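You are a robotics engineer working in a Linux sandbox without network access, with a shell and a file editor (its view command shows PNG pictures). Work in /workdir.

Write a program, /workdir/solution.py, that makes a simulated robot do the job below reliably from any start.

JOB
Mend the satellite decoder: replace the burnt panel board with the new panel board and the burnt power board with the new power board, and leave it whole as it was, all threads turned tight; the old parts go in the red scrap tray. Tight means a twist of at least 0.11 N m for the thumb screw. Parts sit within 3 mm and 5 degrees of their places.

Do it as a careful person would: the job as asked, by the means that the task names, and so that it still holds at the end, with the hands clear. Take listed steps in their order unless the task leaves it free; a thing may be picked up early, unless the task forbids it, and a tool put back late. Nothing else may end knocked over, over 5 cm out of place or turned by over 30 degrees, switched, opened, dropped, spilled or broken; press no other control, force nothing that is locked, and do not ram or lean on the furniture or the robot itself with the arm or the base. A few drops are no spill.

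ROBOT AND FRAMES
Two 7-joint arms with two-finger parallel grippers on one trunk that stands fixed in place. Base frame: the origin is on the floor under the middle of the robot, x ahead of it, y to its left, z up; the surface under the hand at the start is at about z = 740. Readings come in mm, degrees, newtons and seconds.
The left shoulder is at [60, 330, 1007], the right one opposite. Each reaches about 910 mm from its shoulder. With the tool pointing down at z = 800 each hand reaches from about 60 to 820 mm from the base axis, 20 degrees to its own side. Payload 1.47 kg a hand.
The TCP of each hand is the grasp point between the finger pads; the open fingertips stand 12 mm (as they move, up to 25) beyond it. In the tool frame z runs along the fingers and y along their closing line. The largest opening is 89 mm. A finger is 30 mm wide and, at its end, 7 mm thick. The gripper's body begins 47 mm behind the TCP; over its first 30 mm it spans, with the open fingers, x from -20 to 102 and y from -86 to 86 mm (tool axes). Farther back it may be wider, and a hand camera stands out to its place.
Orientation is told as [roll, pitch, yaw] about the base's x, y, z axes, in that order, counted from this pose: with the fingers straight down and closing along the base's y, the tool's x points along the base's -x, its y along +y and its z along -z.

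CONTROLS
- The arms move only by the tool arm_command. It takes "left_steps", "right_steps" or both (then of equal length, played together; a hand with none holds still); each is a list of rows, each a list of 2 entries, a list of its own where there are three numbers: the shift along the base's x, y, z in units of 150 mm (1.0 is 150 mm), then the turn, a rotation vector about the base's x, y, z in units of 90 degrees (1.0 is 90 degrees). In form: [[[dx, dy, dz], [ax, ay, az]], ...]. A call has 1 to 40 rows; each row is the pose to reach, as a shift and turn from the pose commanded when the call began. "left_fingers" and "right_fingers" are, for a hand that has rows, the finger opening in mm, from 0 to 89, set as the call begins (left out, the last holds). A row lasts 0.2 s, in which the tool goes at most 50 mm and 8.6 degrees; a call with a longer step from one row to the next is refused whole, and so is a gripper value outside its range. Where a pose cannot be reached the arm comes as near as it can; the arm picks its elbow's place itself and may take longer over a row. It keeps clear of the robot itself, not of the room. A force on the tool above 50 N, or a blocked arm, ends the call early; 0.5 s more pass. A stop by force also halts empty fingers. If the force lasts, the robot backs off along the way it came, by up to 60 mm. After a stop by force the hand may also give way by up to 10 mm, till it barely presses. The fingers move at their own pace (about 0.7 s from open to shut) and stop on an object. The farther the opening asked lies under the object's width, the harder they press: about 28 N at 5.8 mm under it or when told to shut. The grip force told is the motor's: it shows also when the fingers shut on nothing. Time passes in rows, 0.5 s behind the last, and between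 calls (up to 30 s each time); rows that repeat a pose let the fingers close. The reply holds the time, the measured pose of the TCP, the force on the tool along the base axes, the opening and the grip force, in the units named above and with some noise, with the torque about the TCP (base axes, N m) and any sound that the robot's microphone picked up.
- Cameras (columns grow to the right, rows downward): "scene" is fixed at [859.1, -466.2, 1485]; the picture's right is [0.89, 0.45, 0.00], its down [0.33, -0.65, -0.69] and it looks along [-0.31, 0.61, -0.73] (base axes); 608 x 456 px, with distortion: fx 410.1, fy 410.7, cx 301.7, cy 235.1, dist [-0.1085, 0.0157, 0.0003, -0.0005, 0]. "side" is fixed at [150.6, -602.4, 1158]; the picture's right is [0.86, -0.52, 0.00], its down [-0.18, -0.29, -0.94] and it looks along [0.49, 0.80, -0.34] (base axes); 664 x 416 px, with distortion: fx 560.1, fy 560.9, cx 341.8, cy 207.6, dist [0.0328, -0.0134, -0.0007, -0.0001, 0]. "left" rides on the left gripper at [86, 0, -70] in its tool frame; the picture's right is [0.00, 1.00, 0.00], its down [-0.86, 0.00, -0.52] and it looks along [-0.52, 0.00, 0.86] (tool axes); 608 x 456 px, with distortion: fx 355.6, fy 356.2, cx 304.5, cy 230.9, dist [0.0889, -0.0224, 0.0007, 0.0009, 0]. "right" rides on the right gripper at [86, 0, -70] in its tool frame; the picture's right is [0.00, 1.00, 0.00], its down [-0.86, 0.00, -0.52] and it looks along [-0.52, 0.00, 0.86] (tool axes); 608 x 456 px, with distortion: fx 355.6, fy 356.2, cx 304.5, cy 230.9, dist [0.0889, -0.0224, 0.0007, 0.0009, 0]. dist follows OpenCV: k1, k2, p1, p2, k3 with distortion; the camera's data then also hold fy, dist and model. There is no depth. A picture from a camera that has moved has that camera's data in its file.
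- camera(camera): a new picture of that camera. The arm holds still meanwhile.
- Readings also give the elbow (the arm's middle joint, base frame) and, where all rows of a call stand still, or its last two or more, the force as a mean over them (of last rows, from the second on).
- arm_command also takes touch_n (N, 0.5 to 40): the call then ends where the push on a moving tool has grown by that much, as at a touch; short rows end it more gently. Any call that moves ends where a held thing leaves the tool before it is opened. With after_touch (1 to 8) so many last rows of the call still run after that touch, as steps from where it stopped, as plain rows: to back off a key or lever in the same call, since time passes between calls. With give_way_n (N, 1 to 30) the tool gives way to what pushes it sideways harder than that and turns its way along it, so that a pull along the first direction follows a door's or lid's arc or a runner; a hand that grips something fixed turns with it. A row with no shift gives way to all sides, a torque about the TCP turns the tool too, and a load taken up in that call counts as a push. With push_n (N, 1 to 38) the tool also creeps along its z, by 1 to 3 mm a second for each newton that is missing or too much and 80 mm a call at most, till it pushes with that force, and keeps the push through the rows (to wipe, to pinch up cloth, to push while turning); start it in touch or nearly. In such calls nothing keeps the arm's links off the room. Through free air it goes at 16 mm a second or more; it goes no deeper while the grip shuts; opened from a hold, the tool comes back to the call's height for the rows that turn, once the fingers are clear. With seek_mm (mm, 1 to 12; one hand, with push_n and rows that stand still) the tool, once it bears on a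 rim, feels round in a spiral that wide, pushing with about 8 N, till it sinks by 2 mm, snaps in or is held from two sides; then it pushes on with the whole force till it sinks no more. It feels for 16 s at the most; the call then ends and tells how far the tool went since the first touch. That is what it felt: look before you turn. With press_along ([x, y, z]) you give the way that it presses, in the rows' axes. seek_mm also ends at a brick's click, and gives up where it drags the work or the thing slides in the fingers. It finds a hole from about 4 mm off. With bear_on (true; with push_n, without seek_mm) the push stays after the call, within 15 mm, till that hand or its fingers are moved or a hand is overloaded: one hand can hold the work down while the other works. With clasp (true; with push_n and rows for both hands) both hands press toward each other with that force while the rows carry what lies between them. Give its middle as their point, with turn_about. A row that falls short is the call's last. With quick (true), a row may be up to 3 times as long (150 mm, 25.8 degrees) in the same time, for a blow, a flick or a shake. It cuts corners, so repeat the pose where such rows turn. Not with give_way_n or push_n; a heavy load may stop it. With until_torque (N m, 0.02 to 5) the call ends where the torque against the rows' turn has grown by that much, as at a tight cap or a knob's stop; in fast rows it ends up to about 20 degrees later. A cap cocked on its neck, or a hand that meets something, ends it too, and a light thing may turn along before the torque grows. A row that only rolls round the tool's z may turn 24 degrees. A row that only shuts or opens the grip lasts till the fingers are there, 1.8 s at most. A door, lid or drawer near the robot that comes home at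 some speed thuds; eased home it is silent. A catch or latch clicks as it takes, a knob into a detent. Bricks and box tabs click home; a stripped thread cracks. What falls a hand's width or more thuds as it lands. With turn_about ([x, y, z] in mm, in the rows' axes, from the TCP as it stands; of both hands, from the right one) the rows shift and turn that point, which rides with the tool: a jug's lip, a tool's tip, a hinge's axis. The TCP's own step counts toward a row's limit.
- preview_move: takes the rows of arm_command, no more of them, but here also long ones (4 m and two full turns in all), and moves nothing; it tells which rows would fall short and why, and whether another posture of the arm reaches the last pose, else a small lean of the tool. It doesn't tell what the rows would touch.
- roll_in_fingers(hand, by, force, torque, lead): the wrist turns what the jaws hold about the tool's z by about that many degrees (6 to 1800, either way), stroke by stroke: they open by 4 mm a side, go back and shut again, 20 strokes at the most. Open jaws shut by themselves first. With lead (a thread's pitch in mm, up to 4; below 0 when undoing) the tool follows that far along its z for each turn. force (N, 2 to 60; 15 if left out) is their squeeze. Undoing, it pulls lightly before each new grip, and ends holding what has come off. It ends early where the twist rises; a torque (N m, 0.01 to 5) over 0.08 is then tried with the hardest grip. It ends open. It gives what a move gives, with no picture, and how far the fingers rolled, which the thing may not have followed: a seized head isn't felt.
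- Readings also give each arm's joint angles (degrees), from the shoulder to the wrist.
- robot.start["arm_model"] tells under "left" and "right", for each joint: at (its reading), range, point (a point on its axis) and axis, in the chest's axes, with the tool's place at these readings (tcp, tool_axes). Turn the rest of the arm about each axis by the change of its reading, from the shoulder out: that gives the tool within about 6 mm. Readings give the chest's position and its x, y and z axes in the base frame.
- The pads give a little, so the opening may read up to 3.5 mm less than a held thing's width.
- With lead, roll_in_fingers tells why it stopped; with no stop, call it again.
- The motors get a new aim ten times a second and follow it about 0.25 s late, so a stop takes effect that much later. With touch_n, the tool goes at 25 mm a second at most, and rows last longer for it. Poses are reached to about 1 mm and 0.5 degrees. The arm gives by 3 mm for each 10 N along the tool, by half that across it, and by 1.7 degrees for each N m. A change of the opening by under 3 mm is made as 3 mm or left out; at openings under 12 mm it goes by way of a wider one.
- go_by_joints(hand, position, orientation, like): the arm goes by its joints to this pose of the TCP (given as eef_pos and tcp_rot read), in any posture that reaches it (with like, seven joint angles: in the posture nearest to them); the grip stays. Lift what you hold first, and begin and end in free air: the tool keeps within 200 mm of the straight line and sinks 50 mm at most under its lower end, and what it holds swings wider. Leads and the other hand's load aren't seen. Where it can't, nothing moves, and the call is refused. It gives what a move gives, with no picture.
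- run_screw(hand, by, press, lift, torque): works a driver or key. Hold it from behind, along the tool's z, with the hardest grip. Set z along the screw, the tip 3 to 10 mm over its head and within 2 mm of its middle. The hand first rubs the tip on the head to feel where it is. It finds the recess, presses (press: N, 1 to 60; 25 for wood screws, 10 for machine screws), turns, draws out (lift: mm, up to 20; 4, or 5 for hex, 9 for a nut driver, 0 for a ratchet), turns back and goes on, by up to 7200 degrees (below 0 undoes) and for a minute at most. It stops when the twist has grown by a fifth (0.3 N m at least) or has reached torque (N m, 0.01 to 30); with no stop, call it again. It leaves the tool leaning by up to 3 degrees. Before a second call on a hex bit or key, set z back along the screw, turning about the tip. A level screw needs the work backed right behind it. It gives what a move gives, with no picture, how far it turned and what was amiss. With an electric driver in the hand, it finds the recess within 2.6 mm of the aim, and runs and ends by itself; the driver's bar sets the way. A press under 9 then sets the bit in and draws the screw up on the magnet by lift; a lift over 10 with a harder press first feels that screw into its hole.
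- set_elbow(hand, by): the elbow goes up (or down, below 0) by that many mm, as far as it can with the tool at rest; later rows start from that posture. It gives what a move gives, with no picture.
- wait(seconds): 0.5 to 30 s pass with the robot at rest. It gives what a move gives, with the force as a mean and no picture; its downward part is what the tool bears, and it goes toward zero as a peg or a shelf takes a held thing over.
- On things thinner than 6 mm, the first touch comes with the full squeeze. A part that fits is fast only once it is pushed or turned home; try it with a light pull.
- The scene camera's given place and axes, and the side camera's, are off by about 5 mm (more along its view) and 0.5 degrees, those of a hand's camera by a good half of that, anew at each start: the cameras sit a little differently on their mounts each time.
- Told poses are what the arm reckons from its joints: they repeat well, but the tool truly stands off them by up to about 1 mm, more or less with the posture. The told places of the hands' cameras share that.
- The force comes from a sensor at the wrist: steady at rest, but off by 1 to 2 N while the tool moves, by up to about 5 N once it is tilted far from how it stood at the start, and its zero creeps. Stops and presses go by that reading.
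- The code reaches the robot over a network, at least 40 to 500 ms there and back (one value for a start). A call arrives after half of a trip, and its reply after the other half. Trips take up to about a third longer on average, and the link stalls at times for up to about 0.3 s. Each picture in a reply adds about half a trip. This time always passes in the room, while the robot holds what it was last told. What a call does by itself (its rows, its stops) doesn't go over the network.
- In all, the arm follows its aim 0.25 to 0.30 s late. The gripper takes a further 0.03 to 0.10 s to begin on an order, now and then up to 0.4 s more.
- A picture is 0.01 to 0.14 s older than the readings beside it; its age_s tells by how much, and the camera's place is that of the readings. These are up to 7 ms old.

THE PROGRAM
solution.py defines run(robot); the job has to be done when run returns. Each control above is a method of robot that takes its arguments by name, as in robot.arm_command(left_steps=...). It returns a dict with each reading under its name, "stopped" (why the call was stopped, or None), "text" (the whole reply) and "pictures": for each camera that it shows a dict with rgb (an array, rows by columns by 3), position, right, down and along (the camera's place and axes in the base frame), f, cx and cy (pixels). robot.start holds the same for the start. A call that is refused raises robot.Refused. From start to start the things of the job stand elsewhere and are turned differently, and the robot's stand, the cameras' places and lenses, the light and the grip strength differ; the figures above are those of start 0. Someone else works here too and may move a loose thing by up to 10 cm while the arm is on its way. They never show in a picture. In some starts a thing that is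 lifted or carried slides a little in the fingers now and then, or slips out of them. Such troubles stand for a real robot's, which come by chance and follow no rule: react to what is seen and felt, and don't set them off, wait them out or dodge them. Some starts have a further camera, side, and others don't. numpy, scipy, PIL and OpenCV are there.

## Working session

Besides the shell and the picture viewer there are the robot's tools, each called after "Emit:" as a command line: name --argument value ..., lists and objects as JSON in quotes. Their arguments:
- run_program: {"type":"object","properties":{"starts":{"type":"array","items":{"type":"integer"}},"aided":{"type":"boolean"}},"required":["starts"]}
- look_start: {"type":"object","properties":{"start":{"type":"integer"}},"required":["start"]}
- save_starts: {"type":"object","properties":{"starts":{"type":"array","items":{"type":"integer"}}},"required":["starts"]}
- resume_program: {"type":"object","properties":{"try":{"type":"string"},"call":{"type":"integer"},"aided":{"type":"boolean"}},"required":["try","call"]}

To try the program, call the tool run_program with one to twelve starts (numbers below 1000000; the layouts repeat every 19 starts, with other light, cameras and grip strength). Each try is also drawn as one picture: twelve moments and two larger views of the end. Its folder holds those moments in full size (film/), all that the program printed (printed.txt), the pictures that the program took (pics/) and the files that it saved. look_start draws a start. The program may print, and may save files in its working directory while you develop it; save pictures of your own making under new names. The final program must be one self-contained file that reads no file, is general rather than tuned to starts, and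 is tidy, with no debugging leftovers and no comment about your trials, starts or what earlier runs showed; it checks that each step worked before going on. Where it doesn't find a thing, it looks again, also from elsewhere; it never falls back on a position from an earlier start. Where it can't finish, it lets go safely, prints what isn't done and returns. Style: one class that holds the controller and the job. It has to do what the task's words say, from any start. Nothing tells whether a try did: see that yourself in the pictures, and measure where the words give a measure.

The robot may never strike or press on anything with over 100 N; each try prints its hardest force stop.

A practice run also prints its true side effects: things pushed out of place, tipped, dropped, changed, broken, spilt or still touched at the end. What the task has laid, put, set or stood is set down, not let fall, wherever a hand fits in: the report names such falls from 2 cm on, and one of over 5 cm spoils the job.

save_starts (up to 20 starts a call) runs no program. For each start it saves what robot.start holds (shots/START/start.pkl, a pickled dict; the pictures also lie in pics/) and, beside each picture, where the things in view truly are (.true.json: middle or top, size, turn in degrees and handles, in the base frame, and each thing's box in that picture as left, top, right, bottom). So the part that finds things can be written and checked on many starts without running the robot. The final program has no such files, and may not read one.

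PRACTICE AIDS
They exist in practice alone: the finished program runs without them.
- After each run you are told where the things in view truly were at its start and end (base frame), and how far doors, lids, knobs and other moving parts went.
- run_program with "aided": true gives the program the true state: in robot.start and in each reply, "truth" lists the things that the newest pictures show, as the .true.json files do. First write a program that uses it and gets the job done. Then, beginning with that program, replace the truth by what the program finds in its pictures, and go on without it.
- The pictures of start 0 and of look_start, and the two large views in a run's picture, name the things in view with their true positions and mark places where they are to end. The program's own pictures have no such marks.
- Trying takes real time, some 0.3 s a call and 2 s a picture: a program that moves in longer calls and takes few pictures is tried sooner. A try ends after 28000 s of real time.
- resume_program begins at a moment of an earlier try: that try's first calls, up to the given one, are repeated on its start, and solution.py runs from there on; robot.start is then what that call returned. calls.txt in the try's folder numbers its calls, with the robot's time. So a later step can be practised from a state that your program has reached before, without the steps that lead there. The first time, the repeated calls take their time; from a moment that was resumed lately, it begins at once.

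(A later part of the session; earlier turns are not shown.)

View /workdir/runs/088_start250/film.png

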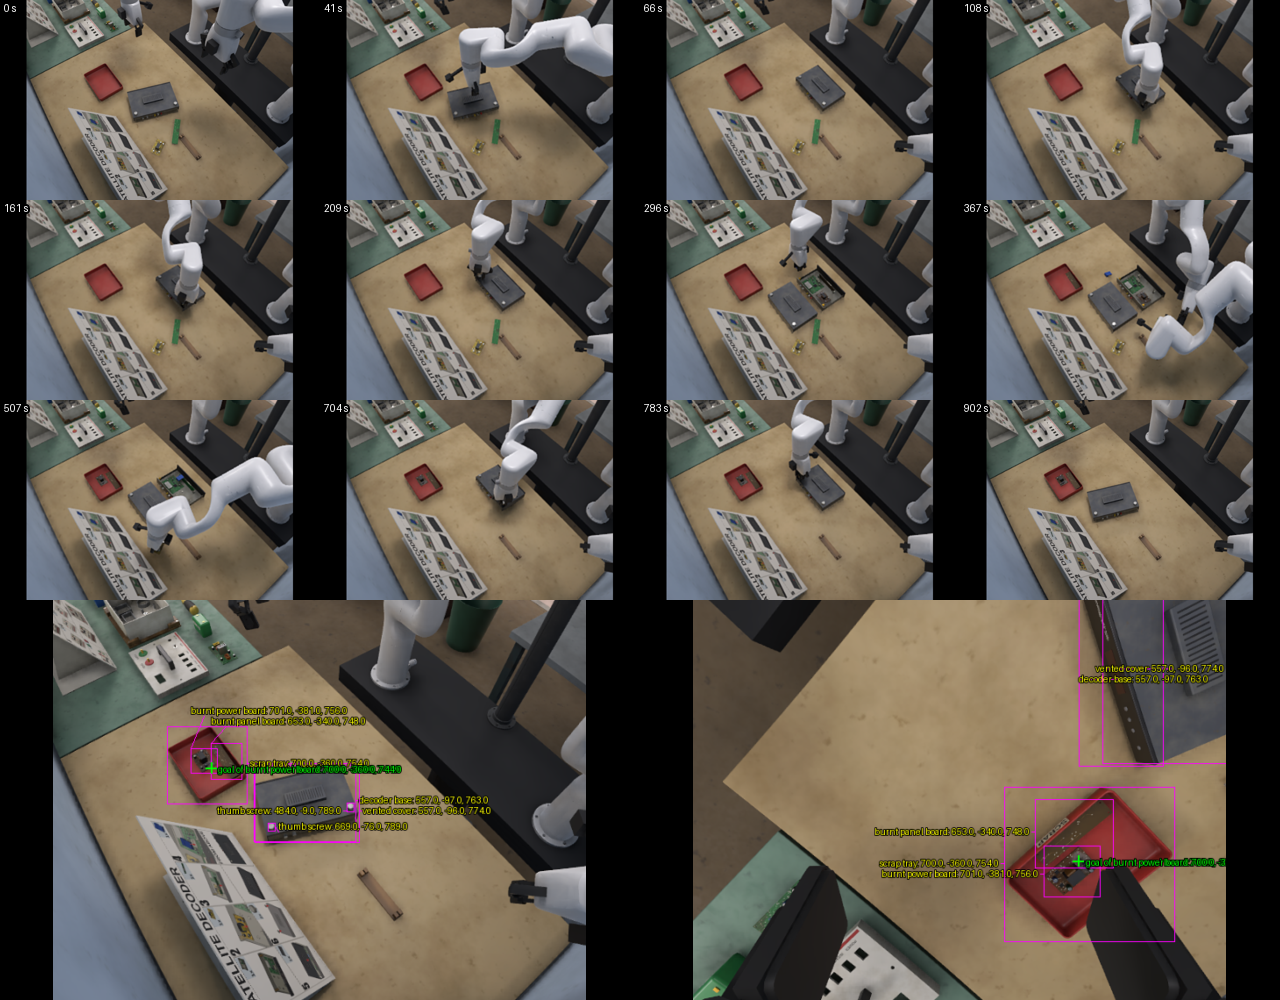

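```bash
cd /workdir && python - <<'E'
import cv2,numpy as np,glob
def pics(s,lo,hi):
    F=sorted(glob.glob(f'runs/088_start{s}/pics/*.png'),key=lambda f:int(f.split('/')[-1].split('_')[0]))
    return [f for f in F if lo<=int(f.split('/')[-1].split('_')[0])<=hi]
F=pics(250,323,323)+pics(250,328,328)+pics(250,333,333)+pics(250,345,345)+pics(253,338,352)[:4]
T=[]
for f in F:
    im=cv2.resize(cv2.imread(f),(380,285),interpolation=cv2.INTER_AREA); cv2.putText(im,f[14:],(3,14),0,.5,(255,255,255)); T.append(im)
while len(T)%4: T.append(T[0]*0)
cv2.imwrite('v/mishaps088.png',np.vstack([np.hstack(T[i:i+4]) for i in range(0,len(T),4)]))
E
cmp solution.py src_088/solution_088.txt && echo same; grep -c '^class ' solution.py; head -16 solution.py; python -m pyflakes solution.py 2>&1 | head; grep -n '#' solution.py | grep -i -E 'start|run|tri(al|ed)|earlier'
```

```text
same
1
"""Mend the satellite decoder: open it, change its two burnt boards and close it again.

Lengths are in mm, angles in degrees, forces in newtons. A pose is a 4 x 4 matrix.
"""
from itertools import islice, product
from types import SimpleNamespace

import cv2
import numpy as np
from scipy import ndimage
from scipy.spatial.transform import Rotation

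TABLE = 740.0
TABLE_EDGE = 230  # about this near to the robot the table ends
TIP = 24.3  # how far the shut fingers reach beyond the tool's point
HANDS = ("left", "right")
python3.13: No module named pyflakes
174:# A thumb screw's frame: x runs from the middle of its head to its tip; z is up when it lies on its side.
```

View /workdir/v/mishaps088.png

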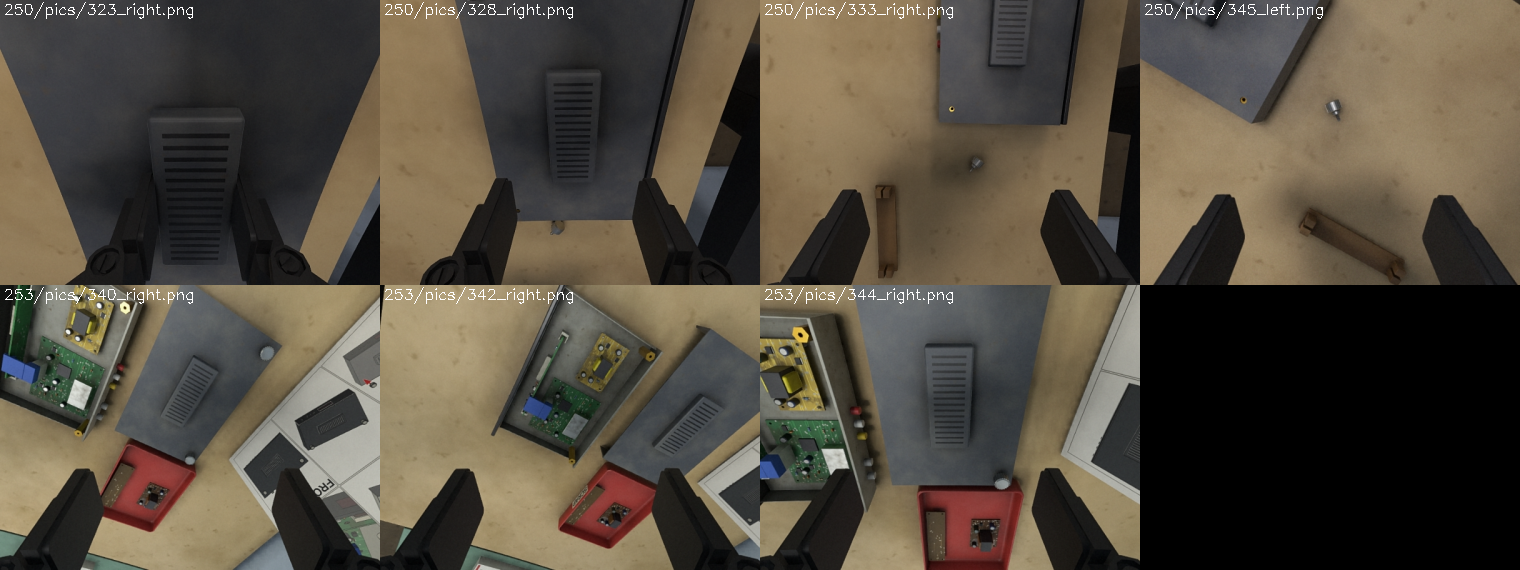

